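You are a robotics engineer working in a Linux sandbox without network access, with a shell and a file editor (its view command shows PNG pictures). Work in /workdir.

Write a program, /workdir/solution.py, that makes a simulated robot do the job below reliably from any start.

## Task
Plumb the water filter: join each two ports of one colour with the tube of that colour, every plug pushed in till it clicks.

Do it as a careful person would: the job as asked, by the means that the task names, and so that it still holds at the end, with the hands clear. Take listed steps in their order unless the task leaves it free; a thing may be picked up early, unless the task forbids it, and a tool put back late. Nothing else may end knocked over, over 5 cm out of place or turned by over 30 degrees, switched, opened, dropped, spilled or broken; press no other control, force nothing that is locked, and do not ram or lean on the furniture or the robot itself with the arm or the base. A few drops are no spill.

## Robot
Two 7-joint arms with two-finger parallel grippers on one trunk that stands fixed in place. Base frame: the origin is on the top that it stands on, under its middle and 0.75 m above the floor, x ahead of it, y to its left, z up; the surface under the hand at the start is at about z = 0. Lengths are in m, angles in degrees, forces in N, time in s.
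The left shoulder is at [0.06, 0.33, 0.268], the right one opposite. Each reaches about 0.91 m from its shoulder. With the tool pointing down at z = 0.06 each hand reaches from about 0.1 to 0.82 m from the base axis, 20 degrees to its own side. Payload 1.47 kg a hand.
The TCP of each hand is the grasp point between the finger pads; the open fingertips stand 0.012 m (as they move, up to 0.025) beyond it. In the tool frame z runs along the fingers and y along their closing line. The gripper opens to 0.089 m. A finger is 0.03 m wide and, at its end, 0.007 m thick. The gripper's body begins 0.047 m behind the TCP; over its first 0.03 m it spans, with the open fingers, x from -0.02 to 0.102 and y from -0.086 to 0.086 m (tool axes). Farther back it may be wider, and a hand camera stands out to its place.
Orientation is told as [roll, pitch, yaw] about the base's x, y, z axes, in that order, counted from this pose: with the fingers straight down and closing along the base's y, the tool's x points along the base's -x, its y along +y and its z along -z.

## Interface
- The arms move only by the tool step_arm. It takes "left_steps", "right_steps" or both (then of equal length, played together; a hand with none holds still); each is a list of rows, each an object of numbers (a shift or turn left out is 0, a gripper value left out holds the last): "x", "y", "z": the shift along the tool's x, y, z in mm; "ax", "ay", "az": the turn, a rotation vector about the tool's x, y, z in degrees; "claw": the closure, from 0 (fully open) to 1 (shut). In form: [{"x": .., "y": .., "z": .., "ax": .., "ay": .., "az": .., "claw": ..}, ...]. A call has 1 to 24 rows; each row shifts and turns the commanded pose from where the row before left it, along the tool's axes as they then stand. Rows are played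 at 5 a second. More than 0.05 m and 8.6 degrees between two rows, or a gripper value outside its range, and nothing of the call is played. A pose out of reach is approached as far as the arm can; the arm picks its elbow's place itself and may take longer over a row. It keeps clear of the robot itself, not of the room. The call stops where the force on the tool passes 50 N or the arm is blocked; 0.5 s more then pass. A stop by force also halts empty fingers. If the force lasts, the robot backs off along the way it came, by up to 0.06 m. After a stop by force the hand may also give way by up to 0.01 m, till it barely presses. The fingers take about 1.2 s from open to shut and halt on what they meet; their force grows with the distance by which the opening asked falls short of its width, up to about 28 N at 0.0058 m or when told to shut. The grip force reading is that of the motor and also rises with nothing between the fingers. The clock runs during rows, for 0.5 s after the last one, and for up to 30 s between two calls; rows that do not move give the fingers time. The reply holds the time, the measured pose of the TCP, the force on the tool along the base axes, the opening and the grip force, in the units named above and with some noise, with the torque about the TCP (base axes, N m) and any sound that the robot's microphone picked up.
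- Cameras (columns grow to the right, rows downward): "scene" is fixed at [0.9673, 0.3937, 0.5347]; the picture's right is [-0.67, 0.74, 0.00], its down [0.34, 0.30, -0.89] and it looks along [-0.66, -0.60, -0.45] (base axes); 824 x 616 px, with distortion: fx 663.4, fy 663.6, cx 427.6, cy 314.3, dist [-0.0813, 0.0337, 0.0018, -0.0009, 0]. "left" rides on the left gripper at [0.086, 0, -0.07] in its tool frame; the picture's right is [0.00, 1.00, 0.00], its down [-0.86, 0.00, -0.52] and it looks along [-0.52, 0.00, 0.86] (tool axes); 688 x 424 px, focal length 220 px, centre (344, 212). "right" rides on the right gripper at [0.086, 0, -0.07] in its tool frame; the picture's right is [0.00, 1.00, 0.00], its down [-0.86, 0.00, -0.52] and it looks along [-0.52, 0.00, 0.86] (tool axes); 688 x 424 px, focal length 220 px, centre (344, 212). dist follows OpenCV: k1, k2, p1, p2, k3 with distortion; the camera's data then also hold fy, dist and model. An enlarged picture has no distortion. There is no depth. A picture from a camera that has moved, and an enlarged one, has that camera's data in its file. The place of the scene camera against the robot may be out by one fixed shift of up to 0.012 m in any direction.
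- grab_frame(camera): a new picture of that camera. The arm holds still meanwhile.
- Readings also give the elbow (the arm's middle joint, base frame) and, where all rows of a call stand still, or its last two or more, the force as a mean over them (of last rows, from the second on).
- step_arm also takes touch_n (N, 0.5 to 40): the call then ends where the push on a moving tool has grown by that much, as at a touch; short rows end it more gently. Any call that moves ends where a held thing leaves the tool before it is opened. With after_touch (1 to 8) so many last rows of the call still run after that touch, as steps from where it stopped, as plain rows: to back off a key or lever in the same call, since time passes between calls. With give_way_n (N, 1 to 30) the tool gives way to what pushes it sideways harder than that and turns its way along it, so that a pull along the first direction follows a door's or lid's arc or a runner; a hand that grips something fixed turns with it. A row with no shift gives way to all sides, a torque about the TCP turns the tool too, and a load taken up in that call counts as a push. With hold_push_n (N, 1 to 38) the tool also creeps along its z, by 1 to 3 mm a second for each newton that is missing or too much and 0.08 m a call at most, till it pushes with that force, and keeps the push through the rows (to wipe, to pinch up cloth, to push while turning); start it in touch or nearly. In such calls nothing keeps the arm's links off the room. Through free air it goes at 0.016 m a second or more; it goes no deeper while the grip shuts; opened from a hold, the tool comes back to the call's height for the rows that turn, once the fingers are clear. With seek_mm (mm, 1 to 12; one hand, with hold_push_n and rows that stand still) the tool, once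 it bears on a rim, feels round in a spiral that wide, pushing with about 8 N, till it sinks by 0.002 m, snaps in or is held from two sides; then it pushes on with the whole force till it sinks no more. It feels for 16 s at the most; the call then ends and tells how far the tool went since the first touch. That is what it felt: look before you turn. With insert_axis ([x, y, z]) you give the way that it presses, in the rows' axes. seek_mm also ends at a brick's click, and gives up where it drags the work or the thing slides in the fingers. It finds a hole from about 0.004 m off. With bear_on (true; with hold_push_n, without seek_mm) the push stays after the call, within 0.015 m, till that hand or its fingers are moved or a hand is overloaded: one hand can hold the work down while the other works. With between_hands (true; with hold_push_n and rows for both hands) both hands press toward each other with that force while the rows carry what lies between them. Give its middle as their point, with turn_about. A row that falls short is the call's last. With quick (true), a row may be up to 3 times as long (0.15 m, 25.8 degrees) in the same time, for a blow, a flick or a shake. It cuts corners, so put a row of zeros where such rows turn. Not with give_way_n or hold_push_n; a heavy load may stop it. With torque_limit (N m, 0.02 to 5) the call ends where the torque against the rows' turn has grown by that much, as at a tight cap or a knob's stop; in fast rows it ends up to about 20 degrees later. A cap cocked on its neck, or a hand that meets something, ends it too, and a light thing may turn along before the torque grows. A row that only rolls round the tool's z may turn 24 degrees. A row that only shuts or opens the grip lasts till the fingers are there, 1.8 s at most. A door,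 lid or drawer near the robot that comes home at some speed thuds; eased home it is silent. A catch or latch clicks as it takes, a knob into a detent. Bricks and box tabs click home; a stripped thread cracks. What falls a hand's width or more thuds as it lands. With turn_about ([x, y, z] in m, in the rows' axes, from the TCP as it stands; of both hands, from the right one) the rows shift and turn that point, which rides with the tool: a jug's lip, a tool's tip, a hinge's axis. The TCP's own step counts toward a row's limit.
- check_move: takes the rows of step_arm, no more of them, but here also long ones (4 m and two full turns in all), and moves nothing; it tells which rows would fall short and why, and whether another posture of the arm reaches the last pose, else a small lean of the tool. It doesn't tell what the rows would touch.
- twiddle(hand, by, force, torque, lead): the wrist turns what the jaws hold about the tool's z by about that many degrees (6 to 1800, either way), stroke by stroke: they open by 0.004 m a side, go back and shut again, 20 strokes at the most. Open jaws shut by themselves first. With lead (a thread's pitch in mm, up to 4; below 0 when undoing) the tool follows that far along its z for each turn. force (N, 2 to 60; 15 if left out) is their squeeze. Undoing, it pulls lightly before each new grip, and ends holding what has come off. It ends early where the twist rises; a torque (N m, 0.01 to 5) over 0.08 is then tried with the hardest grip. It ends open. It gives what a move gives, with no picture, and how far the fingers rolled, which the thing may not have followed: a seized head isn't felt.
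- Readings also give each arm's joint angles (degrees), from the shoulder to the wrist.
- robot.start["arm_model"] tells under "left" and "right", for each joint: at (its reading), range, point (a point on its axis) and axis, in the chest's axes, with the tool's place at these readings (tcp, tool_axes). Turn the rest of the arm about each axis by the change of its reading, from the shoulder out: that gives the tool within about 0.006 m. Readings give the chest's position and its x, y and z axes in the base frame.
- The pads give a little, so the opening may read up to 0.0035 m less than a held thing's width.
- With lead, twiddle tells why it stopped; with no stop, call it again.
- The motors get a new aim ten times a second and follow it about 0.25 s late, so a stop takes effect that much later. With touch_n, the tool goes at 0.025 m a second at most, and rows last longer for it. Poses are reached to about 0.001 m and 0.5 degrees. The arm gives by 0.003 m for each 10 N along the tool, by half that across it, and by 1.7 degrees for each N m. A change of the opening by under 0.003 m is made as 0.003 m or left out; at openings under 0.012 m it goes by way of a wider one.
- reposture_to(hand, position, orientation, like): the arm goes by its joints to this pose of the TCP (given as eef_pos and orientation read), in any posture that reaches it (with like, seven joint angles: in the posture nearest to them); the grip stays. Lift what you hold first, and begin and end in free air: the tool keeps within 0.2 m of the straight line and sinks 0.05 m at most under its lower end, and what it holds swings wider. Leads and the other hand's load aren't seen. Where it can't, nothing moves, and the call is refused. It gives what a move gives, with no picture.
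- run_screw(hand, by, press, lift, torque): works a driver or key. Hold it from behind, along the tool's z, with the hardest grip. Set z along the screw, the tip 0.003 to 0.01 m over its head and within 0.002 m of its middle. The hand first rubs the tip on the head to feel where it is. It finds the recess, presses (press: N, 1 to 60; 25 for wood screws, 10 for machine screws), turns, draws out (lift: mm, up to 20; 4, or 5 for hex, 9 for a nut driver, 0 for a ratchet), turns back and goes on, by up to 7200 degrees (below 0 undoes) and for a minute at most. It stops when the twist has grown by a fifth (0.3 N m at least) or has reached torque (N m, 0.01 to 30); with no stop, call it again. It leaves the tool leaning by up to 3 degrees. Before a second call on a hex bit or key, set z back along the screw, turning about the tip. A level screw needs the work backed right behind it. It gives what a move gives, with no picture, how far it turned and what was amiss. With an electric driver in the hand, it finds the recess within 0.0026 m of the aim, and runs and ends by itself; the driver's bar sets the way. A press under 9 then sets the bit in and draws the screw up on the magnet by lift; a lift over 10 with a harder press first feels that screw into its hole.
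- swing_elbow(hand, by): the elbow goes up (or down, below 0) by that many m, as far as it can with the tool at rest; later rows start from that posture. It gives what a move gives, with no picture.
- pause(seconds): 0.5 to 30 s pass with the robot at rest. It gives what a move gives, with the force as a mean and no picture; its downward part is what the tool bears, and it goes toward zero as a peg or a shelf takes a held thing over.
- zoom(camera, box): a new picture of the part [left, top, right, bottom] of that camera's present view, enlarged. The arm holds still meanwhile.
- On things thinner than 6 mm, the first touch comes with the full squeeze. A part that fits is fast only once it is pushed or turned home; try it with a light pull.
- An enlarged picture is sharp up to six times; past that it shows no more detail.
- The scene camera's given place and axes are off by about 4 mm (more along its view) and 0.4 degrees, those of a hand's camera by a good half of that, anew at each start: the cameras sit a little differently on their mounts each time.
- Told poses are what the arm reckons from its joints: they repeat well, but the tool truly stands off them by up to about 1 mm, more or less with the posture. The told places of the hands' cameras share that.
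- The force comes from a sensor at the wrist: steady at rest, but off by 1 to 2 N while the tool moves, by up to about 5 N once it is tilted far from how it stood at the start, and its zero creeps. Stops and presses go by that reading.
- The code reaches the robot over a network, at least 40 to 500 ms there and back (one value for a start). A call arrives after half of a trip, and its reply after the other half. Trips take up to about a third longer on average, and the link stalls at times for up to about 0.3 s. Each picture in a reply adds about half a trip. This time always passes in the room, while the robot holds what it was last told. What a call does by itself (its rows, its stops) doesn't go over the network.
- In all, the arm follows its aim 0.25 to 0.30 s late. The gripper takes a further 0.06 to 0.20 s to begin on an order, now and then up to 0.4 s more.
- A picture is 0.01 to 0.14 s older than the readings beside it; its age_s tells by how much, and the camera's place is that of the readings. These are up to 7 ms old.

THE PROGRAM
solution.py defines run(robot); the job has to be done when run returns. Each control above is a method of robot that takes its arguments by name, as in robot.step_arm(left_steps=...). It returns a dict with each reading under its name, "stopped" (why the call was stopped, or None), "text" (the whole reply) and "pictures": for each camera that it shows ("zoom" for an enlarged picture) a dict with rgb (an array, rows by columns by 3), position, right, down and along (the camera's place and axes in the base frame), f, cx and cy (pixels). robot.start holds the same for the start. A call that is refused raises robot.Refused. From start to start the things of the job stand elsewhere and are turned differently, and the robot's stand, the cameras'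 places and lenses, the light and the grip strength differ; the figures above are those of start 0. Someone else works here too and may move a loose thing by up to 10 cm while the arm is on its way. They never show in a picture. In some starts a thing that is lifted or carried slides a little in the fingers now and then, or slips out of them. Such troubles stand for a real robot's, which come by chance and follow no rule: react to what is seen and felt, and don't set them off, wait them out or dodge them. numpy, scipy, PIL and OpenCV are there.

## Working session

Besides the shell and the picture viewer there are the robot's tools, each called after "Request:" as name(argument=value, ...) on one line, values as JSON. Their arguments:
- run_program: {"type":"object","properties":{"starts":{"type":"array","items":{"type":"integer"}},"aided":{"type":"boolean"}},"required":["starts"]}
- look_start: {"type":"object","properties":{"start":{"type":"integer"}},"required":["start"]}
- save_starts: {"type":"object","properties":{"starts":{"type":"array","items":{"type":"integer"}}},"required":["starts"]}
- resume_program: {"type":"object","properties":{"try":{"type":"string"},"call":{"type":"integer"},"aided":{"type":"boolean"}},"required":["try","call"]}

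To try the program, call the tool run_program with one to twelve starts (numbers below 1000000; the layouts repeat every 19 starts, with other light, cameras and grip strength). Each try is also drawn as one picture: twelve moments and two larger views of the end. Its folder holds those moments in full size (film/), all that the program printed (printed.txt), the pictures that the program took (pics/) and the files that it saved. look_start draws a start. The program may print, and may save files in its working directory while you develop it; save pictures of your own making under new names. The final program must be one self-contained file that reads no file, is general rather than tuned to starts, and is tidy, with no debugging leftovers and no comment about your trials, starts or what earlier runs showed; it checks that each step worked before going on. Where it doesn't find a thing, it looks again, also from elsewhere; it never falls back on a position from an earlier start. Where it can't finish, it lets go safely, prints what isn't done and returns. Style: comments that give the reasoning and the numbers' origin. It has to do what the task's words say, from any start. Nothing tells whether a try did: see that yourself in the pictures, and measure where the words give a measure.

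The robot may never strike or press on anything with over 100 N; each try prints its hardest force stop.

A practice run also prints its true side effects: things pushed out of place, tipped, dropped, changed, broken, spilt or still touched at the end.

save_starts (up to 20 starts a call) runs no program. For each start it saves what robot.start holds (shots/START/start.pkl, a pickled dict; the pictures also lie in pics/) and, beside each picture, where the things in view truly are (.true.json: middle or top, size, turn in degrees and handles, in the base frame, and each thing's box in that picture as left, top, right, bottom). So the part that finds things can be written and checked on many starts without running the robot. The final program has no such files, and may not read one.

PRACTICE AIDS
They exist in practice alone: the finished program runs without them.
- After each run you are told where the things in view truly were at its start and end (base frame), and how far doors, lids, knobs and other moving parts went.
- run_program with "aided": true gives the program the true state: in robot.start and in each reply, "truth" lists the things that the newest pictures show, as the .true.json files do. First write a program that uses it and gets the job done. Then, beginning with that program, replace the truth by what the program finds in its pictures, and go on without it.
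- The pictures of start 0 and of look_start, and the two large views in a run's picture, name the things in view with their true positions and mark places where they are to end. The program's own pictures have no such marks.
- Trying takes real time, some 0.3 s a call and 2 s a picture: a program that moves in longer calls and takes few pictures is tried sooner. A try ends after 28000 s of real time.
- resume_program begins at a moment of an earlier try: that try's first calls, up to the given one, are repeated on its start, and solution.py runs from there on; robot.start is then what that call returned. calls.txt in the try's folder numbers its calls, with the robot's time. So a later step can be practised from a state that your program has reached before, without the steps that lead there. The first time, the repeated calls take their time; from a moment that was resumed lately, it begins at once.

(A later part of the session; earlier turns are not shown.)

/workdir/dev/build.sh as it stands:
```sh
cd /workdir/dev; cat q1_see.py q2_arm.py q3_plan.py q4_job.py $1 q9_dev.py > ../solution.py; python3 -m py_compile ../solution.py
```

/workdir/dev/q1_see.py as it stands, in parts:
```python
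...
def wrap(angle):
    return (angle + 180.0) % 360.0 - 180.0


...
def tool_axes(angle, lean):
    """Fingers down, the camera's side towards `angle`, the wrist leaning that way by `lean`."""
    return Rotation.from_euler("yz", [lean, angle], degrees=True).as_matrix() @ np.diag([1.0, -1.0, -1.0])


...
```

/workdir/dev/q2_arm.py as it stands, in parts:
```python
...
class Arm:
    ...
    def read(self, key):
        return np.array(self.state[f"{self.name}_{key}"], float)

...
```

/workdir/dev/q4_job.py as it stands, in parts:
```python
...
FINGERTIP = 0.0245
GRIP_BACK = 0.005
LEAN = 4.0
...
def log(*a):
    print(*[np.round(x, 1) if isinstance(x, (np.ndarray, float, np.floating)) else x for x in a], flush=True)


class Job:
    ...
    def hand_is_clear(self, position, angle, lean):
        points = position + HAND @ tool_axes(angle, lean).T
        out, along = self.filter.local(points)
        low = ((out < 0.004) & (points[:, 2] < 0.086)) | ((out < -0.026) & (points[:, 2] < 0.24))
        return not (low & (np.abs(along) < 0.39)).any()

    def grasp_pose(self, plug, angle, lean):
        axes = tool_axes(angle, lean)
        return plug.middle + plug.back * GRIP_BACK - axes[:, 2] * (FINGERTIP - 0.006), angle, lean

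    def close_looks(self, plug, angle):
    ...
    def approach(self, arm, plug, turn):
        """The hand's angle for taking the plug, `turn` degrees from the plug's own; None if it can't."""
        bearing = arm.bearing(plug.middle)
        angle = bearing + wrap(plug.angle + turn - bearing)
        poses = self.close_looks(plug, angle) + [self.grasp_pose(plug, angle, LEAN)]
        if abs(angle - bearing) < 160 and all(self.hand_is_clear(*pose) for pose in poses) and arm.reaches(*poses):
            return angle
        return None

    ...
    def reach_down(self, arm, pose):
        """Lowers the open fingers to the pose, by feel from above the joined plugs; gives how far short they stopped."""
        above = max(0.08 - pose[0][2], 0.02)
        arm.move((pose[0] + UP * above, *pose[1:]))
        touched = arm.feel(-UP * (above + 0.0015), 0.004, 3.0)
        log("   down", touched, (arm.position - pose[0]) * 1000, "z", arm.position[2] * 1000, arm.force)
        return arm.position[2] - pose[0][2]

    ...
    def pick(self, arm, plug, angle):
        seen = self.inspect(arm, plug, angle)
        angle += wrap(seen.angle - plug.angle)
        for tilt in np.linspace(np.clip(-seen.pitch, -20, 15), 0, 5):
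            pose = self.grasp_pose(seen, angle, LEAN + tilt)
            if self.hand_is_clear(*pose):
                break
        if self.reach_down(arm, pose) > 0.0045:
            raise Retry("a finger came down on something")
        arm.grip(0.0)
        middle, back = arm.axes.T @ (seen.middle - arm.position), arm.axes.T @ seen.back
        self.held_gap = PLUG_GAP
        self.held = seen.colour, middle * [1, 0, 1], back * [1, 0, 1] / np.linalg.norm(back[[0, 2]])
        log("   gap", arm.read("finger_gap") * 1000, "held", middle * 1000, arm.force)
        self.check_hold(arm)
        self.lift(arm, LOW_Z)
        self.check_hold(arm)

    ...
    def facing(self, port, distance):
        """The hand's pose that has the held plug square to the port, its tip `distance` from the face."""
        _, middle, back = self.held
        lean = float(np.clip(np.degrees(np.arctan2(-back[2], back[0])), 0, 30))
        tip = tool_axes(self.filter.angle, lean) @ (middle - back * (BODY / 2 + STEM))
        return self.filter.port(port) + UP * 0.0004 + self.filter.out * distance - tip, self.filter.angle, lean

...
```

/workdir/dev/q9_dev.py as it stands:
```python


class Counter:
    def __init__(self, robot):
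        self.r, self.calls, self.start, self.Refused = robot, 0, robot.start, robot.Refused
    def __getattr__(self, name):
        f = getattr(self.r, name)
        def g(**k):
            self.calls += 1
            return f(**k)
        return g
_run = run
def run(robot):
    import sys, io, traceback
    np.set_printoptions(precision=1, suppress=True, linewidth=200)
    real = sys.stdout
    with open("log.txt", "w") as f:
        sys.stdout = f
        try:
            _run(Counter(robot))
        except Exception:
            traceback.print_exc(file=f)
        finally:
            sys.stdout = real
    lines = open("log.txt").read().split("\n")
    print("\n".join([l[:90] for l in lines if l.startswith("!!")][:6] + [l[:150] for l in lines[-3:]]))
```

View /tmp/m115.png

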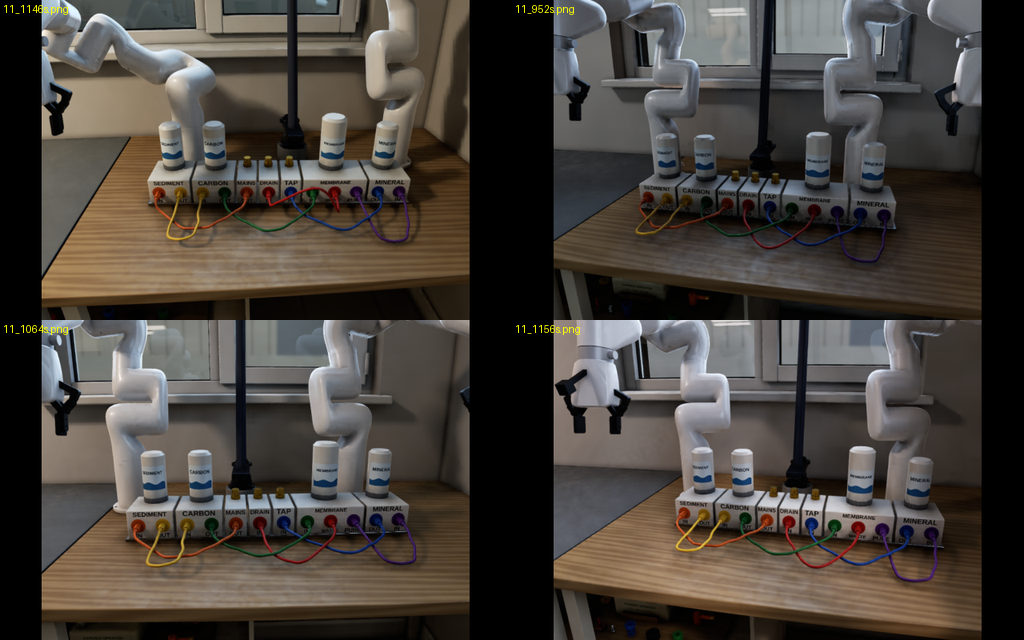

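```bash
cd /workdir; awk '/^t=605/,/^t=870/' runs/017_start9/log.txt | grep -vE "orange|yellow|filter|order" | cut -c1-200; echo; awk '/^t=730/,/^t=836/' runs/017_start1/log.txt | grep -vE "orange|yellow|filter|order" | cut -c1-200; grep -h landing runs/017_start9/log.txt
```

```text
t=605 call 404 survey
      green 660 under  | g d30 s-61 a-17 q0.98 c0.01 r0.8 +1
>> tug g d69 s-73 a-19 q0.91 right
   close g d69 s-73 a-19 q1.00 z 2.8
   down True [-1.   0.4 -0.2] z 25.3 [ 0.  -0.2  0.7]
   gap 5.6
   shift [ 47.6 -27.5] cost 0.0
t=638 call 427 survey
      green 658 under  | g d36 s-41 a-22 q0.98 c0.19 r1.0 +1
>> tug g d83 s-63 a-27 q0.90 right
   close g d83 s-63 a-27 q1.00 z 2.8
   down True [ 0.4 -0.1 -0.2] z 25.3 [-0.1 -0.1  0.6]
   gap 5.6
   shift [ 37.5 -65. ] cost 0.0
t=670 call 450 survey
      green 652 under  | g d35 s-47 a-22 q0.99 c0.07 r1.0 +1
>> tug g d99 s-73 a-27 q0.86 right
   close g d99 s-73 a-27 q1.00 z 2.8
   down True [ 0.2  0.6 -0.3] z 25.2 [-0.1 -0.4  0.4]
   gap 5.6
   shift [ 38.9 -38.9] cost 10.0
t=702 call 473 survey
      green 649 under  | g d49 s-45 a-27 q0.99 c0.05 r1.0 +1
>> g d49 s-45 a-27 q0.99 right cost 0.28 to 7
   close g d49 s-46 a-27 q0.96 z 6.7 pitch -0.2 seen [96.1 90.4] clutter 3.0
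   down True [-0.7  0.1 37.7] z 62.8 [ 0.  -0.4  1.5]
!! a finger came down on something
t=723 call 490 survey
      green 668 under  | g d49 s-45 a-27 q0.99 c0.05 r1.0 +1
>> tug g d115 s-82 a-27 q0.85 right
   close g d115 s-82 a-27 q1.00 z 2.8
   down True [-0.1 -0.8 -0.1] z 25.4 [-0.1 -0.4  0.5]
   gap 5.6
   shift [ 27.5 -47.6] cost 0.0
t=755 call 513 survey
      green 677 under  | g d39 s-43 a-27 q0.98 c0.12 r1.0 +1
>> tug g d36 s-142 a-4 q0.80 right
   close g d49 s-147 a-4 q0.97 z 38.8
   down False [ 0.4 -0.6 -0.5] z 51.8 [-0.1 -0.1 -0.4]
   gap 5.3
   shift [ 37.5 -65. ] cost 0.0
t=784 call 536 survey
      green 691 under  | g d39 s-43 a-27 q0.99 c0.13 r1.0 +1
>> tug g d133 s-87 a-19 q0.79 right
   close g d133 s-87 a-27 q1.00 z 2.8
   down False [ 2.4 -1.6  0.5] z 26.0 [ 0.1 -0.2 -0.2]
   gap 5.6
   shift [ 38.9 -38.9] cost 10.0
t=817 call 559 survey
      green 663 under  | g d81 s-32 a-42 q0.97 c0.09 r1.0 +1
>> g d81 s-32 a-42 q0.97 right cost 0.48 to 7
   close g d81 s-33 a-43 q0.95 z 6.2 pitch -1.2 seen [95.2 90.4] clutter 11.3
   down True [ 3.3 -0.9  1.9] z 26.5 [-0.3 -0.2  0.9]
   gap 14.5 held [-8.1  1.3 21.2] [0.  0.2 0.1]
   in hand [-7.4 -0.  21.6] tip moved [ 0.8 -0.  -0.5] match 94 gap 13.9
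   push -0.1:0 0.3:3 2.3:3 3.3:5 6.5:4 6.9:5 7.5:8 8.2:10 9.3:12 9.5:14 9.9:16 13.7:14* side [13.8 -1.3 -0.6]
   HOME 7 [ 2.9  1.4 -0.2] offset [-13.7  -0.6   0.5]
t=870 call 599 survey

t=730 call 420 survey
      green 650 under  | g d29 s-63 a-14 q0.97 c0.01 r0.7 +1
>> tug g d69 s-74 a-14 q0.92 right
   close g d69 s-74 a-14 q1.00 z 2.8
   down True [-0.3 -0.4 -0.6] z 24.9 [0.3 0.3 0.7]
   gap 5.7
   shift [ 47.6 -27.5] cost 0.0
t=769 call 443 survey
      green 643 under  | g d37 s-58 a-19 q0.97 c0.00 r0.9 +1
>> g d37 s-58 a-19 q0.97 right cost 0.02 to 7
   close g d37 s-58 a-19 q0.97 z 6.2 pitch -0.9 seen [95.7 95. ] clutter 0.2
   down True [-0.5  0.2  1.6] z 26.1 [-0.1  0.2  0.8]
   gap 14.3 held [-4.3 -0.  20.4] [0.  0.3 0.4]
   in hand [-4.5  0.9 20.2] tip moved [-0.3 -0.9  0.2] match 92 gap 14.3
   push -0.8:-0 0.4:2 2.4:3 3.2:4 3.9:6 6.9:4 7.6:6 8.1:8 8.6:11 8.9:12 9.1:15 9.3:17 9.5:19 9.8:21 14.9:18* side [18.2 -0.7 -0.4]
   HOME 7 [ 2.4  1.9 -1.2] offset [-15.    0.2   0.5]
t=836 call 486 survey
   landing 60.0 303.0 crowd 0.0
   landing 60.0 129.0 crowd 0.0
   landing 85.0 -17.0 crowd 34.2
   landing 60.0 -75.0 crowd 25.3
   landing 60.0 -202.0 crowd 1.0
   landing 85.0 -365.0 crowd 6.0
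```

```bash
cd /workdir; ls runs/017_start9/pics | grep -v json | awk -F_ '$1>=400 && $1<=600' | tr '\n' ' '
```

```text
403_zoom.png 404_zoom.png 406_zoom.png 407_zoom.png 411_zoom.png 413_zoom.png 424_right.png 426_right.png 427_zoom.png 447_zoom.png 448_zoom.png 450_zoom.png 451_zoom.png 455_zoom.png 457_zoom.png 471_zoom.png 472_zoom.png 474_zoom.png 475_zoom.png 479_zoom.png 481_zoom.png 495_zoom.png 496_zoom.png 498_zoom.png 499_zoom.png 503_zoom.png 505_zoom.png 519_zoom.png 520_zoom.png 522_zoom.png 523_zoom.png 527_zoom.png 529_zoom.png 536_zoom.png 537_zoom.png 539_zoom.png 540_zoom.png 545_zoom.png 547_zoom.png 560_zoom.png 561_zoom.png 563_zoom.png 564_zoom.png 568_zoom.png 570_zoom.png 584_zoom.png 585_zoom.png 587_zoom.png 588_zoom.png 592_zoom.png 594_zoom.png 
```

```bash
cd /workdir; python3 - <<'E'
def sub(f,a,b):
    s=open(f).read(); assert s.count(a)==1,(f,a); open(f,'w').write(s.replace(a,b))
f='dev/q4_job.py'
sub(f,'''    def grasp_pose(self, plug, angle, lean):
        axes = tool_axes(angle, lean)
        return plug.middle + plug.back * GRIP_BACK - axes[:, 2] * (FINGERTIP - 0.006), angle, lean
''','''    def grasp_pose(self, plug, angle):
        """Square to the plug, or turned and leaning up to 9 degrees off if the hand clears the filter only so."""
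        square = LEAN + np.clip(-plug.pitch, -20, 15)
        for share in np.linspace(0, 1, 5):
            turned = angle - share * np.clip(wrap(angle - self.filter.angle), -9, 9)
            lean = square + share * max(LEAN + 9 - square, 0)
            pose = plug.middle + plug.back * GRIP_BACK - tool_axes(turned, lean)[:, 2] * (FINGERTIP - 0.006), turned, lean
            if self.hand_is_clear(*pose):
                break
        return pose
''')
sub(f,"[self.grasp_pose(plug, angle, LEAN)]","[self.grasp_pose(plug, angle)]")
sub(f,'''        angle += wrap(seen.angle - plug.angle)
        for tilt in np.linspace(np.clip(-seen.pitch, -20, 15), 0, 5):
            pose = self.grasp_pose(seen, angle, LEAN + tilt)
            if self.hand_is_clear(*pose):
                break
        if self.reach_down(arm, pose) > 0.0045:
''','''        pose = self.grasp_pose(seen, angle + wrap(seen.angle - plug.angle))
        if pose[2] > LEAN + 2: log("   leaning", pose[2], "turned", wrap(pose[1] - seen.angle))  #dev
        if self.reach_down(arm, pose) > 0.003 + 0.015 * abs(np.sin(np.radians(pose[2]))) + 0.0005:
''')
sub(f,"UP * 0.0004","UP * 0.0007")
E
sh dev/build.sh
```

```text
(no output)
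```

Request:
run_program(starts=[0,4,6,7,8,12,13,15,16,17,18,10])

```text
start 0: the program ran to its end; ended at 948 s after 650 calls; force stops 0; side effects: none; picture: runs/018_start0/film.png
truly, at the start (base frame, m): green tube middle [0.634, -0.363, 0.003]; green plug middle [0.533, -0.409, 0.007], turned 99.0 degrees; green plug middle [0.524, -0.35, 0.007], turned 99.0 degrees; red tube middle [0.48, -0.38, 0.01]; red plug middle [0.383, -0.431, 0.007], turned 102.0 degrees; red plug middle [0.371, -0.372, 0.007], turned 102.0 degrees; orange tube middle [0.577, -0.219, 0.005]; orange plug middle [0.466, -0.215, 0.007], turned -75.0 degrees; orange plug middle [0.485, -0.284, 0.007], turned -71.0 degrees; blue tube middle [0.522, -0.081, 0.004]; blue plug middle [0.412, -0.067, 0.007], turned 66.0 degrees; blue plug middle [0.436, -0.011, 0.007], turned 67.0 degrees; yellow tube middle [0.579, 0.036, 0.004]; yellow plug middle [0.474, 0.014, 0.008], turned -63.0 degrees; yellow plug middle [0.488, -0.02, 0.009], turned -74.0 degrees; purple tube middle [0.5, 0.149, 0.004]
truly, at the end (base frame, m): green tube middle [0.407, -0.209, 0.036]; green plug middle [0.324, -0.327, 0.042], turned 94.0 degrees; green plug middle [0.314, -0.097, 0.042], turned 91.0 degrees; red tube middle [0.413, -0.121, 0.031]; red plug middle [0.319, -0.212, 0.042], turned 94.0 degrees; red plug middle [0.311, -0.039, 0.042], turned 91.0 degrees; orange tube middle [0.414, -0.382, 0.037]; orange plug middle [0.321, -0.271, 0.042], turned -89.0 degrees; orange plug middle [0.332, -0.501, 0.042], turned -85.0 degrees; blue tube middle [0.398, -0.035, 0.03]; blue plug middle [0.316, -0.154, 0.042], turned 95.0 degrees; blue plug middle [0.306, 0.077, 0.042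], turned 90.0 degrees; yellow tube middle [0.433, -0.41, 0.04]; yellow plug middle [0.326, -0.386, 0.042], turned -87.0 degrees; yellow plug middle [0.329, -0.444, 0.042], turned -87.0 degrees; purple tube middle [0.409, 0.082, 0.031]
t=948 call 650 survey
joined 12 [0, 1, 2, 3, 4, 5, 6, 7, 8, 9, 10, 11] t 947.7

start 4: the program ran to its end; ended at 1091 s after 692 calls; force stops 0; side effects: none; picture: runs/018_start4/film.png
truly, at the start (base frame, m): green tube middle [0.527, -0.286, 0.005]; green plug middle [0.415, -0.278, 0.007], turned 71.0 degrees; green plug middle [0.44, -0.219, 0.007], turned 69.0 degrees; red tube middle [0.436, -0.215, 0.004]; red plug middle [0.328, -0.235, 0.007], turned 84.0 degrees; red plug middle [0.333, -0.175, 0.007], turned 84.0 degrees; orange tube middle [0.426, -0.104, 0.004]; orange plug middle [0.32, -0.134, 0.007], turned 90.0 degrees; orange plug middle [0.32, -0.074, 0.007], turned 90.0 degrees; blue tube middle [0.439, 0.004, 0.004]; blue plug middle [0.331, 0.026, 0.007], turned 63.0 degrees; blue plug middle [0.359, 0.079, 0.007], turned 63.0 degrees; yellow tube middle [0.489, 0.173, 0.004]; yellow plug middle [0.38, 0.184, 0.007], turned 68.0 degrees; yellow plug middle [0.402, 0.24, 0.007], turned 68.0 degrees; purple tube middle [0.455, 0.298, 0.004]
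truly, at the end (base frame, m): green tube middle [0.375, 0.058, 0.033]; green plug middle [0.287, -0.057, 0.042], turned 92.0 degrees; green plug middle [0.286, 0.174, 0.042], turned 88.0 degrees; red tube middle [0.384, 0.146, 0.03]; red plug middle [0.287, 0.059, 0.042], turned 91.0 degrees; red plug middle [0.286, 0.232, 0.042], turned 89.0 degrees; orange tube middle [0.374, -0.115, 0.033]; orange plug middle [0.288, -0.231, 0.042], turned 92.0 degrees; orange plug middle [0.287, 0.0, 0.042], turned 88.0 degrees; blue tube middle [0.374, 0.232, 0.032]; blue plug middle [0.287, 0.117, 0.042], turned 92.0 degrees; blue plug middle [0.286, 0.348, 0.042], turned 88.0 degrees; yellow tube middle [0.393, -0.144, 0.035]; yellow plug middle [0.287, -0.174, 0.042], turned 90.0 degrees; yellow plug middle [0.287, -0.116, 0.042], turned 90.0 degrees; purple tube middle [0.388, 0.347, 0.025]
t=1091 call 692 survey
joined 12 [0, 1, 2, 3, 4, 5, 6, 7, 8, 9, 10, 11] t 1090.6

start 6: the program ran to its end; ended at 1208 s after 786 calls; force stops 0; side effects: none; picture: runs/018_start6/film.png
truly, at the start (base frame, m): green tube middle [0.463, -0.232, 0.004]; green plug middle [0.377, -0.3, 0.007], turned 113.0 degrees; green plug middle [0.354, -0.245, 0.007], turned 113.0 degrees; red tube middle [0.489, -0.083, 0.004]; red plug middle [0.394, -0.14, 0.007], turned 105.0 degrees; red plug middle [0.378, -0.083, 0.007], turned 105.0 degrees; orange tube middle [0.523, -0.001, 0.004]; orange plug middle [0.416, -0.025, 0.007], turned 87.0 degrees; orange plug middle [0.42, 0.035, 0.007], turned 87.0 degrees; blue tube middle [0.486, 0.132, 0.004]; blue plug middle [0.383, 0.093, 0.007], turned 95.0 degrees; blue plug middle [0.378, 0.153, 0.007], turned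 95.0 degrees; yellow tube middle [0.464, 0.265, 0.004]; yellow plug middle [0.362, 0.239, 0.007], turned 89.0 degrees; yellow plug middle [0.358, 0.264, 0.007], turned 106.0 degrees; purple tube middle [0.511, 0.355, 0.007]
truly, at the end (base frame, m): green tube middle [0.375, 0.057, 0.034]; green plug middle [0.28, -0.053, 0.042], turned 89.0 degrees; green plug middle [0.294, 0.178, 0.042], turned 84.0 degrees; red tube middle [0.39, 0.144, 0.031]; red plug middle [0.287, 0.063, 0.042], turned 88.0 degrees; red plug middle [0.297, 0.236, 0.042], turned 85.0 degrees; orange tube middle [0.364, -0.116, 0.033]; orange plug middle [0.27, -0.226, 0.042], turned 89.0 degrees; orange plug middle [0.284, 0.004, 0.042], turned 85.0 degrees; blue tube middle [0.385, 0.231, 0.033]; blue plug middle [0.291, 0.121, 0.042], turned 89.0 degrees; blue plug middle [0.304, 0.352, 0.042], turned 84.0 degrees; yellow tube middle [0.381, -0.145, 0.034]; yellow plug middle [0.274, -0.169, 0.042], turned 86.0 degrees; yellow plug middle [0.277, -0.111, 0.042], turned 87.0 degrees; purple tube middle [0.405, 0.344, 0.026]
t=1208 call 786 survey
joined 12 [0, 1, 2, 3, 4, 5, 6, 7, 8, 9, 10, 11] t 1207.9

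start 7: the program ran to its end; ended at 949 s after 647 calls; force stops 0; side effects: none; picture: runs/018_start7/film.png
truly, at the start (base frame, m): green tube middle [0.524, -0.262, 0.004]; green plug middle [0.417, -0.236, 0.007], turned 60.0 degrees; green plug middle [0.447, -0.184, 0.007], turned 60.0 degrees; red tube middle [0.532, -0.044, 0.004]; red plug middle [0.45, -0.118, 0.007], turned 116.0 degrees; red plug middle [0.424, -0.064, 0.007], turned 116.0 degrees; orange tube middle [0.446, 0.118, 0.01]; orange plug middle [0.498, 0.023, 0.007], turned -165.0 degrees; orange plug middle [0.464, 0.016, 0.007], turned -153.0 degrees; blue tube middle [0.469, 0.138, 0.004]; blue plug middle [0.362, 0.161, 0.007], turned 63.0 degrees; blue plug middle [0.382, 0.199, 0.007], turned 71.0 degrees; yellow tube middle [0.517, 0.257, 0.004]; yellow plug middle [0.408, 0.243, 0.007], turned 82.0 degrees; yellow plug middle [0.416, 0.302, 0.007], turned 82.0 degrees; purple tube middle [0.481, 0.412, 0.004]
truly, at the end (base frame, m): green tube middle [0.413, 0.053, 0.033]; green plug middle [0.325, -0.062, 0.042], turned 92.0 degrees; green plug middle [0.324, 0.168, 0.042], turned 88.0 degrees; red tube middle [0.422, 0.141, 0.03]; red plug middle [0.325, 0.053, 0.042], turned 92.0 degrees; red plug middle [0.324, 0.227, 0.042], turned 89.0 degrees; orange tube middle [0.413, -0.12, 0.033]; orange plug middle [0.326, -0.236, 0.042], turned 92.0 degrees; orange plug middle [0.325, -0.006, 0.042], turned 88.0 degrees; blue tube middle [0.411, 0.227, 0.031]; blue plug middle [0.324, 0.112, 0.042], turned 93.0 degrees; blue plug middle [0.323, 0.342, 0.042], turned 88.0 degrees; yellow tube middle [0.431, -0.149, 0.033]; yellow plug middle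 [0.326, -0.179, 0.042], turned 90.0 degrees; yellow plug middle [0.326, -0.121, 0.042], turned 90.0 degrees; purple tube middle [0.425, 0.344, 0.026]
t=948 call 647 survey
joined 12 [0, 1, 2, 3, 4, 5, 6, 7, 8, 9, 10, 11] t 948.3

start 8: the program ran to its end; ended at 1833 s after 950 calls; force stops 0; side effects: none; picture: runs/018_start8/film.png
truly, at the start (base frame, m): green tube middle [0.532, -0.287, 0.004]; green plug middle [0.427, -0.251, 0.007], turned 55.0 degrees; green plug middle [0.461, -0.202, 0.007], turned 55.0 degrees; red tube middle [0.588, -0.013, 0.004]; red plug middle [0.478, -0.034, 0.007], turned 85.0 degrees; red plug middle [0.485, 0.027, 0.007], turned 85.0 degrees; orange tube middle [0.492, 0.019, 0.013]; orange plug middle [0.391, -0.017, 0.007], turned 78.0 degrees; orange plug middle [0.404, 0.042, 0.007], turned 78.0 degrees; blue tube middle [0.505, 0.138, 0.007]; blue plug middle [0.404, 0.119, 0.009], turned -69.0 degrees; blue plug middle [0.403, 0.146, 0.009], turned -106.0 degrees; yellow tube middle [0.494, 0.247, 0.004]; yellow plug middle [0.395, 0.287, 0.007], turned 52.0 degrees; yellow plug middle [0.418, 0.325, 0.007], turned 59.0 degrees; purple tube middle [0.467, 0.399, 0.004]
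truly, at the end (base frame, m): green tube middle [0.41, 0.043, 0.037]; green plug middle [0.32, -0.072, 0.042], turned 92.0 degrees; green plug middle [0.323, 0.159, 0.042], turned 87.0 degrees; red tube middle [0.42, 0.13, 0.031]; red plug middle [0.321, 0.044, 0.042], turned 91.0 degrees; red plug middle [0.324, 0.217, 0.042], turned 88.0 degrees; orange tube middle [0.399, -0.129, 0.041]; orange plug middle [0.317, -0.246, 0.042], turned 91.0 degrees; orange plug middle [0.32, -0.015, 0.042], turned 86.0 degrees; blue tube middle [0.411, 0.216, 0.033]; blue plug middle [0.326, 0.333, 0.042], turned -93.0 degrees; blue plug middle [0.322, 0.102, 0.042], turned -89.0 degrees; yellow tube middle [0.424, -0.158, 0.043]; yellow plug middle [0.317, -0.188, 0.042], turned 90.0 degrees; yellow plug middle [0.319, -0.13, 0.042], turned 89.0 degrees; purple tube middle [0.428, 0.333, 0.029]
!! a finger came down on something
!! a finger came down on something
!! the plug did not go home
!! the plug did not go home
!! a finger came down on something
!! a finger came down on something
t=1831 call 950 survey
joined 12 [0, 1, 2, 3, 4, 5, 6, 7, 8, 9, 10, 11] t 1830.8

start 12: the program ran to its end; ended at 1043 s after 657 calls; force stops 0; side effects: none; picture: runs/018_start12/film.png
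truly, at the start (base frame, m): green tube middle [0.467, -0.39, 0.004]; green plug middle [0.358, -0.376, 0.007], turned 66.0 degrees; green plug middle [0.382, -0.32, 0.007], turned 66.0 degrees; red tube middle [0.535, -0.112, 0.004]; red plug middle [0.428, -0.14, 0.007], turned 89.0 degrees; red plug middle [0.429, -0.08, 0.007], turned 89.0 degrees; orange tube middle [0.464, -0.105, 0.013]; orange plug middle [0.36, -0.137, 0.007], turned 89.0 degrees; orange plug middle [0.361, -0.077, 0.007], turned 91.0 degrees; blue tube middle [0.487, 0.079, 0.004]; blue plug middle [0.382, 0.046, 0.007], turned 92.0 degrees; blue plug middle [0.38, 0.106, 0.007], turned 92.0 degrees; yellow tube middle [0.479, 0.18, 0.004]; yellow plug middle [0.373, 0.151, 0.007], turned 89.0 degrees; yellow plug middle [0.373, 0.211, 0.007], turned 89.0 degrees; purple tube middle [0.578, 0.262, 0.003]
truly, at the end (base frame, m): green tube middle [0.399, 0.019, 0.034]; green plug middle [0.307, -0.093, 0.042], turned 90.0 degrees; green plug middle [0.314, 0.138, 0.042], turned 86.0 degrees; red tube middle [0.411, 0.107, 0.03]; red plug middle [0.31, 0.023, 0.042], turned 89.0 degrees; red plug middle [0.316, 0.196, 0.042], turned 87.0 degrees; orange tube middle [0.389, -0.154, 0.037]; orange plug middle [0.301, -0.266, 0.042], turned 90.0 degrees; orange plug middle [0.309, -0.036, 0.042], turned 85.0 degrees; blue tube middle [0.403, 0.194, 0.032]; blue plug middle [0.312, 0.081, 0.042], turned 90.0 degrees; blue plug middle [0.32, 0.312, 0.042], turned 86.0 degrees; yellow tube middle [0.409, -0.182, 0.039]; yellow plug middle [0.303, -0.209, 0.042], turned 88.0 degrees; yellow plug middle [0.305, -0.151, 0.042], turned 88.0 degrees; purple tube middle [0.422, 0.308, 0.025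]
t=1042 call 657 survey
joined 12 [0, 1, 2, 3, 4, 5, 6, 7, 8, 9, 10, 11] t 1041.7

start 13: the program ran to its end; ended at 1698 s after 1084 calls; force stops 0; side effects: pressed on window with the arm or base; picture: runs/018_start13/film.png
truly, at the start (base frame, m): green tube middle [0.48, -0.246, 0.004]; green plug middle [0.378, -0.287, 0.007], turned 96.0 degrees; green plug middle [0.371, -0.228, 0.007], turned 96.0 degrees; red tube middle [0.488, -0.064, 0.004]; red plug middle [0.386, -0.106, 0.007], turned 96.0 degrees; red plug middle [0.379, -0.046, 0.007], turned 97.0 degrees; orange tube middle [0.501, 0.103, 0.007]; orange plug middle [0.437, 0.016, 0.007], turned 127.0 degrees; orange plug middle [0.404, 0.054, 0.007], turned 132.0 degrees; blue tube middle [0.494, 0.131, 0.005]; blue plug middle [0.388, 0.142, 0.007], turned 69.0 degrees; blue plug middle [0.397, 0.178, 0.007], turned 79.0 degrees; yellow tube middle [0.475, 0.321, 0.004]; yellow plug middle [0.374, 0.28, 0.007], turned 96.0 degrees; yellow plug middle [0.367, 0.34, 0.007], turned 97.0 degrees; purple tube middle [0.443, 0.424, 0.004]
truly, at the end (base frame, m): green tube middle [0.365, 0.031, 0.033]; green plug middle [0.273, -0.081, 0.042], turned 90.0 degrees; green plug middle [0.281, 0.15, 0.042], turned 86.0 degrees; red tube middle [0.378, 0.119, 0.03]; red plug middle [0.277, 0.035, 0.042], turned 89.0 degrees; red plug middle [0.283, 0.208, 0.042], turned 87.0 degrees; orange tube middle [0.358, -0.141, 0.031]; orange plug middle [0.267, -0.255, 0.042], turned 90.0 degrees; orange plug middle [0.275, -0.024, 0.042], turned 86.0 degrees; blue tube middle [0.37, 0.206, 0.032]; blue plug middle [0.287, 0.324, 0.042], turned -94.0 degrees; blue plug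 middle [0.279, 0.093, 0.042], turned -90.0 degrees; yellow tube middle [0.406, -0.169, 0.015]; yellow plug middle [0.333, -0.265, 0.007], turned 128.0 degrees; yellow plug middle [0.291, -0.15, 0.009], turned 104.0 degrees; purple tube middle [0.39, 0.321, 0.028]
!! stopped in row 6 (left hand): the held thing left the tool; the commanded pose is now t
!! the plug did not go home
!! stopped in row 15 (left hand): the arm was blocked (upper arm on something outside); th
!! stopped in row 14 (left hand): the arm was blocked (upper arm on something outside); th
!! stopped in row 15 (left hand): the arm was blocked (upper arm on something outside); th
!! stopped in row 15 (left hand): the arm was blocked (upper arm on something outside); th
!! stopped in row 15 (left hand): the arm was blocked (upper arm on something outside); the commanded pose is now the measured one
joined 10 [0, 3, 4, 5, 6, 7, 8, 9, 10, 11] t 1697.9

start 15: the program ran to its end; ended at 1396 s after 902 calls; force stops 0; side effects: none; picture: runs/018_start15/film.png
truly, at the start (base frame, m): green tube middle [0.462, -0.434, 0.004]; green plug middle [0.352, -0.439, 0.007], turned 77.0 degrees; green plug middle [0.366, -0.38, 0.007], turned 77.0 degrees; red tube middle [0.437, -0.28, 0.004]; red plug middle [0.332, -0.313, 0.007], turned 92.0 degrees; red plug middle [0.33, -0.253, 0.007], turned 92.0 degrees; orange tube middle [0.511, -0.186, 0.004]; orange plug middle [0.404, -0.209, 0.007], turned 87.0 degrees; orange plug middle [0.408, -0.149, 0.007], turned 87.0 degrees; blue tube middle [0.472, -0.008, 0.004]; blue plug middle [0.39, -0.082, 0.007], turned 116.0 degrees; blue plug middle [0.363, -0.028, 0.007], turned 116.0 degrees; yellow tube middle [0.479,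 0.1, 0.006]; yellow plug middle [0.384, 0.074, 0.007], turned 101.0 degrees; yellow plug middle [0.373, 0.132, 0.007], turned 100.0 degrees; purple tube middle [0.586, 0.115, 0.005]
truly, at the end (base frame, m): green tube middle [0.365, -0.146, 0.032]; green plug middle [0.285, -0.267, 0.042], turned 97.0 degrees; green plug middle [0.269, -0.037, 0.042], turned 92.0 degrees; red tube middle [0.359, -0.042, 0.03]; red plug middle [0.277, -0.151, 0.042], turned 97.0 degrees; red plug middle [0.265, 0.021, 0.042], turned 94.0 degrees; orange tube middle [0.376, -0.32, 0.035]; orange plug middle [0.297, -0.441, 0.042], turned 97.0 degrees; orange plug middle [0.281, -0.211, 0.042], turned 92.0 degrees; blue tube middle [0.35, 0.015, 0.032]; blue plug middle [0.273, -0.094, 0.041], turned 94.0 degrees; blue plug middle [0.257, 0.136, 0.042], turned 90.0 degrees; yellow tube middle [0.39, -0.367, 0.028]; yellow plug middle [0.293, -0.384, 0.042], turned 93.0 degrees; yellow plug middle [0.29, -0.325, 0.042], turned 95.0 degrees; purple tube middle [0.359, 0.145, 0.026]
!! the plug did not go home
!! a finger came down on something
!! seated 8 35.1
!! seated 8 33.3
!! the fingers do not hold what they should
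!! the fingers do not hold what they should
t=1395 call 902 survey
joined 12 [0, 1, 2, 3, 4, 5, 6, 7, 8, 9, 10, 11] t 1395.3

start 16: the program ran to its end; ended at 1193 s after 809 calls; force stops 1, the hardest at 50 N; side effects: none; picture: runs/018_start16/film.png
truly, at the start (base frame, m): green tube middle [0.512, -0.237, 0.006]; green plug middle [0.414, -0.283, 0.007], turned 99.0 degrees; green plug middle [0.402, -0.23, 0.007], turned 101.0 degrees; red tube middle [0.573, -0.202, 0.005]; red plug middle [0.47, -0.165, 0.007], turned 54.0 degrees; red plug middle [0.506, -0.113, 0.007], turned 52.0 degrees; orange tube middle [0.512, -0.005, 0.006]; orange plug middle [0.423, -0.064, 0.007], turned 108.0 degrees; orange plug middle [0.406, -0.026, 0.007], turned 116.0 degrees; blue tube middle [0.55, 0.022, 0.005]; blue plug middle [0.442, 0.049, 0.007], turned 60.0 degrees; blue plug middle [0.476, 0.104, 0.007], turned 59.0 degrees; yellow tube middle [0.504, 0.269, 0.004]; yellow plug middle [0.403, 0.22, 0.007], turned 102.0 degrees; yellow plug middle [0.399, 0.278, 0.007], turned 104.0 degrees; purple tube middle [0.594, 0.335, 0.006]
truly, at the end (base frame, m): green tube middle [0.408, 0.139, 0.032]; green plug middle [0.335, 0.014, 0.042], turned 99.0 degrees; green plug middle [0.307, 0.243, 0.042], turned 95.0 degrees; red tube middle [0.407, 0.225, 0.031]; red plug middle [0.321, 0.129, 0.042], turned 98.0 degrees; red plug middle [0.3, 0.301, 0.042], turned 96.0 degrees; orange tube middle [0.428, -0.034, 0.028]; orange plug middle [0.356, -0.159, 0.042], turned 100.0 degrees; orange plug middle [0.328, 0.07, 0.042], turned 95.0 degrees; blue tube middle [0.387, 0.312, 0.034]; blue plug middle [0.314, 0.187, 0.042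], turned 99.0 degrees; blue plug middle [0.285, 0.416, 0.042], turned 95.0 degrees; yellow tube middle [0.45, -0.061, 0.031]; yellow plug middle [0.349, -0.102, 0.042], turned 97.0 degrees; yellow plug middle [0.342, -0.044, 0.042], turned 97.0 degrees; purple tube middle [0.322, 0.479, 0.022]
!! the plug did not go home
!! seated 5 47.6
!! seated 5 53.1
!! seated 5 53.1
!! seated 5 35.2
!! the plug is no longer where it was seen
!! stopped in row 8 (left hand): the force on the tool passed its limit at 50 N (the readings are from after the stop); the commanded pose is now the 
joined 10 [0, 1, 2, 3, 4, 5, 6, 7, 8, 10] t 1193.2

start 17: the program ran to its end; ended at 1102 s after 663 calls; force stops 0; side effects: none; picture: runs/018_start17/film.png
truly, at the start (base frame, m): green tube middle [0.572, -0.33, 0.004]; green plug middle [0.462, -0.316, 0.007], turned 67.0 degrees; green plug middle [0.486, -0.261, 0.007], turned 67.0 degrees; red tube middle [0.512, -0.149, 0.004]; red plug middle [0.409, -0.189, 0.007], turned 96.0 degrees; red plug middle [0.403, -0.129, 0.007], turned 96.0 degrees; orange tube middle [0.486, -0.002, 0.004]; orange plug middle [0.407, -0.078, 0.007], turned 119.0 degrees; orange plug middle [0.385, -0.035, 0.007], turned 125.0 degrees; blue tube middle [0.509, 0.09, 0.005]; blue plug middle [0.417, 0.14, 0.008], turned -102.0 degrees; blue plug middle [0.403, 0.114, 0.008], turned -117.0 degrees; yellow tube middle [0.5, 0.207, 0.004]; yellow plug middle [0.404, 0.155, 0.007], turned 103.0 degrees; yellow plug middle [0.39, 0.212, 0.007], turned 103.0 degrees; purple tube middle [0.518, 0.388, 0.004]
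truly, at the end (base frame, m): green tube middle [0.399, 0.027, 0.034]; green plug middle [0.303, -0.083, 0.042], turned 88.0 degrees; green plug middle [0.319, 0.147, 0.042], turned 84.0 degrees; red tube middle [0.415, 0.113, 0.03]; red plug middle [0.311, 0.033, 0.042], turned 87.0 degrees; red plug middle [0.323, 0.206, 0.042], turned 84.0 degrees; orange tube middle [0.386, -0.147, 0.033]; orange plug middle [0.29, -0.256, 0.042], turned 89.0 degrees; orange plug middle [0.307, -0.026, 0.042], turned 84.0 degrees; blue tube middle [0.41, 0.2, 0.03]; blue plug middle [0.332, 0.321, 0.042], turned -96.0 degrees; blue plug middle [0.315, 0.091, 0.042], turned -92.0 degrees; yellow tube middle [0.402, -0.177, 0.035]; yellow plug middle [0.295, -0.199, 0.042], turned 85.0 degrees; yellow plug middle [0.299, -0.141, 0.042], turned 86.0 degrees; purple tube middle [0.435, 0.313, 0.033]
!! stopped in row 6 (left hand): the held thing left the tool; the commanded pose is now t
!! seated 9 75.5
t=1101 call 663 survey
joined 12 [0, 1, 2, 3, 4, 5, 6, 7, 8, 9, 10, 11] t 1101.2

start 18: the program ran to its end; ended at 1143 s after 727 calls; force stops 0; side effects: none; picture: runs/018_start18/film.png
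truly, at the start (base frame, m): green tube middle [0.56, -0.256, 0.004]; green plug middle [0.462, -0.308, 0.007], turned 102.0 degrees; green plug middle [0.45, -0.249, 0.007], turned 102.0 degrees; red tube middle [0.479, -0.129, 0.004]; red plug middle [0.394, -0.199, 0.007], turned 114.0 degrees; red plug middle [0.37, -0.145, 0.007], turned 114.0 degrees; orange tube middle [0.503, -0.061, 0.014]; orange plug middle [0.404, -0.072, 0.01], turned -69.0 degrees; orange plug middle [0.4, -0.048, 0.008], turned -112.0 degrees; blue tube middle [0.44, -0.012, 0.008]; blue plug middle [0.345, 0.045, 0.007], turned 42.0 degrees; blue plug middle [0.396, 0.092, 0.007], turned 39.0 degrees; yellow tube middle [0.503, 0.193, 0.004]; yellow plug middle [0.402, 0.148, 0.007], turned 98.0 degrees; yellow plug middle [0.394, 0.208, 0.007], turned 98.0 degrees; purple tube middle [0.478, 0.41, 0.004]
truly, at the end (base frame, m): green tube middle [0.383, -0.03, 0.035]; green plug middle [0.297, -0.147, 0.042], turned 93.0 degrees; green plug middle [0.292, 0.084, 0.042], turned 90.0 degrees; red tube middle [0.39, 0.058, 0.031]; red plug middle [0.294, -0.031, 0.042], turned 92.0 degrees; red plug middle [0.29, 0.142, 0.042], turned 90.0 degrees; orange tube middle [0.384, -0.204, 0.035]; orange plug middle [0.296, -0.09, 0.042], turned -91.0 degrees; orange plug middle [0.301, -0.321, 0.042], turned -87.0 degrees; blue tube middle [0.378, 0.144, 0.031]; blue plug middle [0.293, 0.027, 0.042], turned 93.0 degrees; blue plug middle [0.288, 0.258, 0.042], turned 89.0 degrees; yellow tube middle [0.404, -0.231, 0.036]; yellow plug middle [0.299, -0.263, 0.042], turned 91.0 degrees; yellow plug middle [0.298, -0.205, 0.042], turned 91.0 degrees; purple tube middle [0.39, 0.261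, 0.026]
t=1142 call 727 survey
joined 12 [0, 1, 2, 3, 4, 5, 6, 7, 8, 9, 10, 11] t 1142.4

start 10: the program ran to its end; ended at 987 s after 667 calls; force stops 0; side effects: none; picture: runs/018_start10/film.png
truly, at the start (base frame, m): green tube middle [0.446, -0.388, 0.004]; green plug middle [0.336, -0.397, 0.007], turned 79.0 degrees; green plug middle [0.347, -0.338, 0.007], turned 79.0 degrees; red tube middle [0.554, -0.252, 0.004]; red plug middle [0.445, -0.238, 0.007], turned 67.0 degrees; red plug middle [0.468, -0.183, 0.007], turned 67.0 degrees; orange tube middle [0.467, -0.111, 0.004]; orange plug middle [0.364, -0.149, 0.007], turned 95.0 degrees; orange plug middle [0.359, -0.089, 0.007], turned 95.0 degrees; blue tube middle [0.496, -0.006, 0.004]; blue plug middle [0.391, -0.037, 0.007], turned 89.0 degrees; blue plug middle [0.389, 0.027, 0.007], turned 89.0 degrees; yellow tube middle [0.428, -0.023, 0.01]; yellow plug middle [0.327, -0.01, 0.009], turned -85.0 degrees; yellow plug middle [0.333, 0.016, 0.008], turned -125.0 degrees; purple tube middle [0.529, 0.29, 0.004]
truly, at the end (base frame, m): green tube middle [0.381, -0.088, 0.033]; green plug middle [0.296, -0.204, 0.042], turned 93.0 degrees; green plug middle [0.291, 0.027, 0.042], turned 89.0 degrees; red tube middle [0.389, 0.001, 0.029]; red plug middle [0.293, -0.088, 0.042], turned 92.0 degrees; red plug middle [0.29, 0.085, 0.042], turned 89.0 degrees; orange tube middle [0.384, -0.26, 0.034]; orange plug middle [0.299, -0.378, 0.042], turned 93.0 degrees; orange plug middle [0.295, -0.147, 0.042], turned 89.0 degrees; blue tube middle [0.377, 0.086, 0.031]; blue plug middle [0.292, -0.03, 0.042], turned 93.0 degrees; blue plug middle [0.288,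 0.2, 0.042], turned 89.0 degrees; yellow tube middle [0.403, -0.29, 0.036]; yellow plug middle [0.297, -0.263, 0.042], turned -89.0 degrees; yellow plug middle [0.298, -0.321, 0.042], turned -89.0 degrees; purple tube middle [0.39, 0.202, 0.025]
!! stopped in row 6 (left hand): the held thing left the tool; the commanded pose is now t
t=986 call 667 survey
joined 12 [0, 1, 2, 3, 4, 5, 6, 7, 8, 9, 10, 11] t 986.1
```

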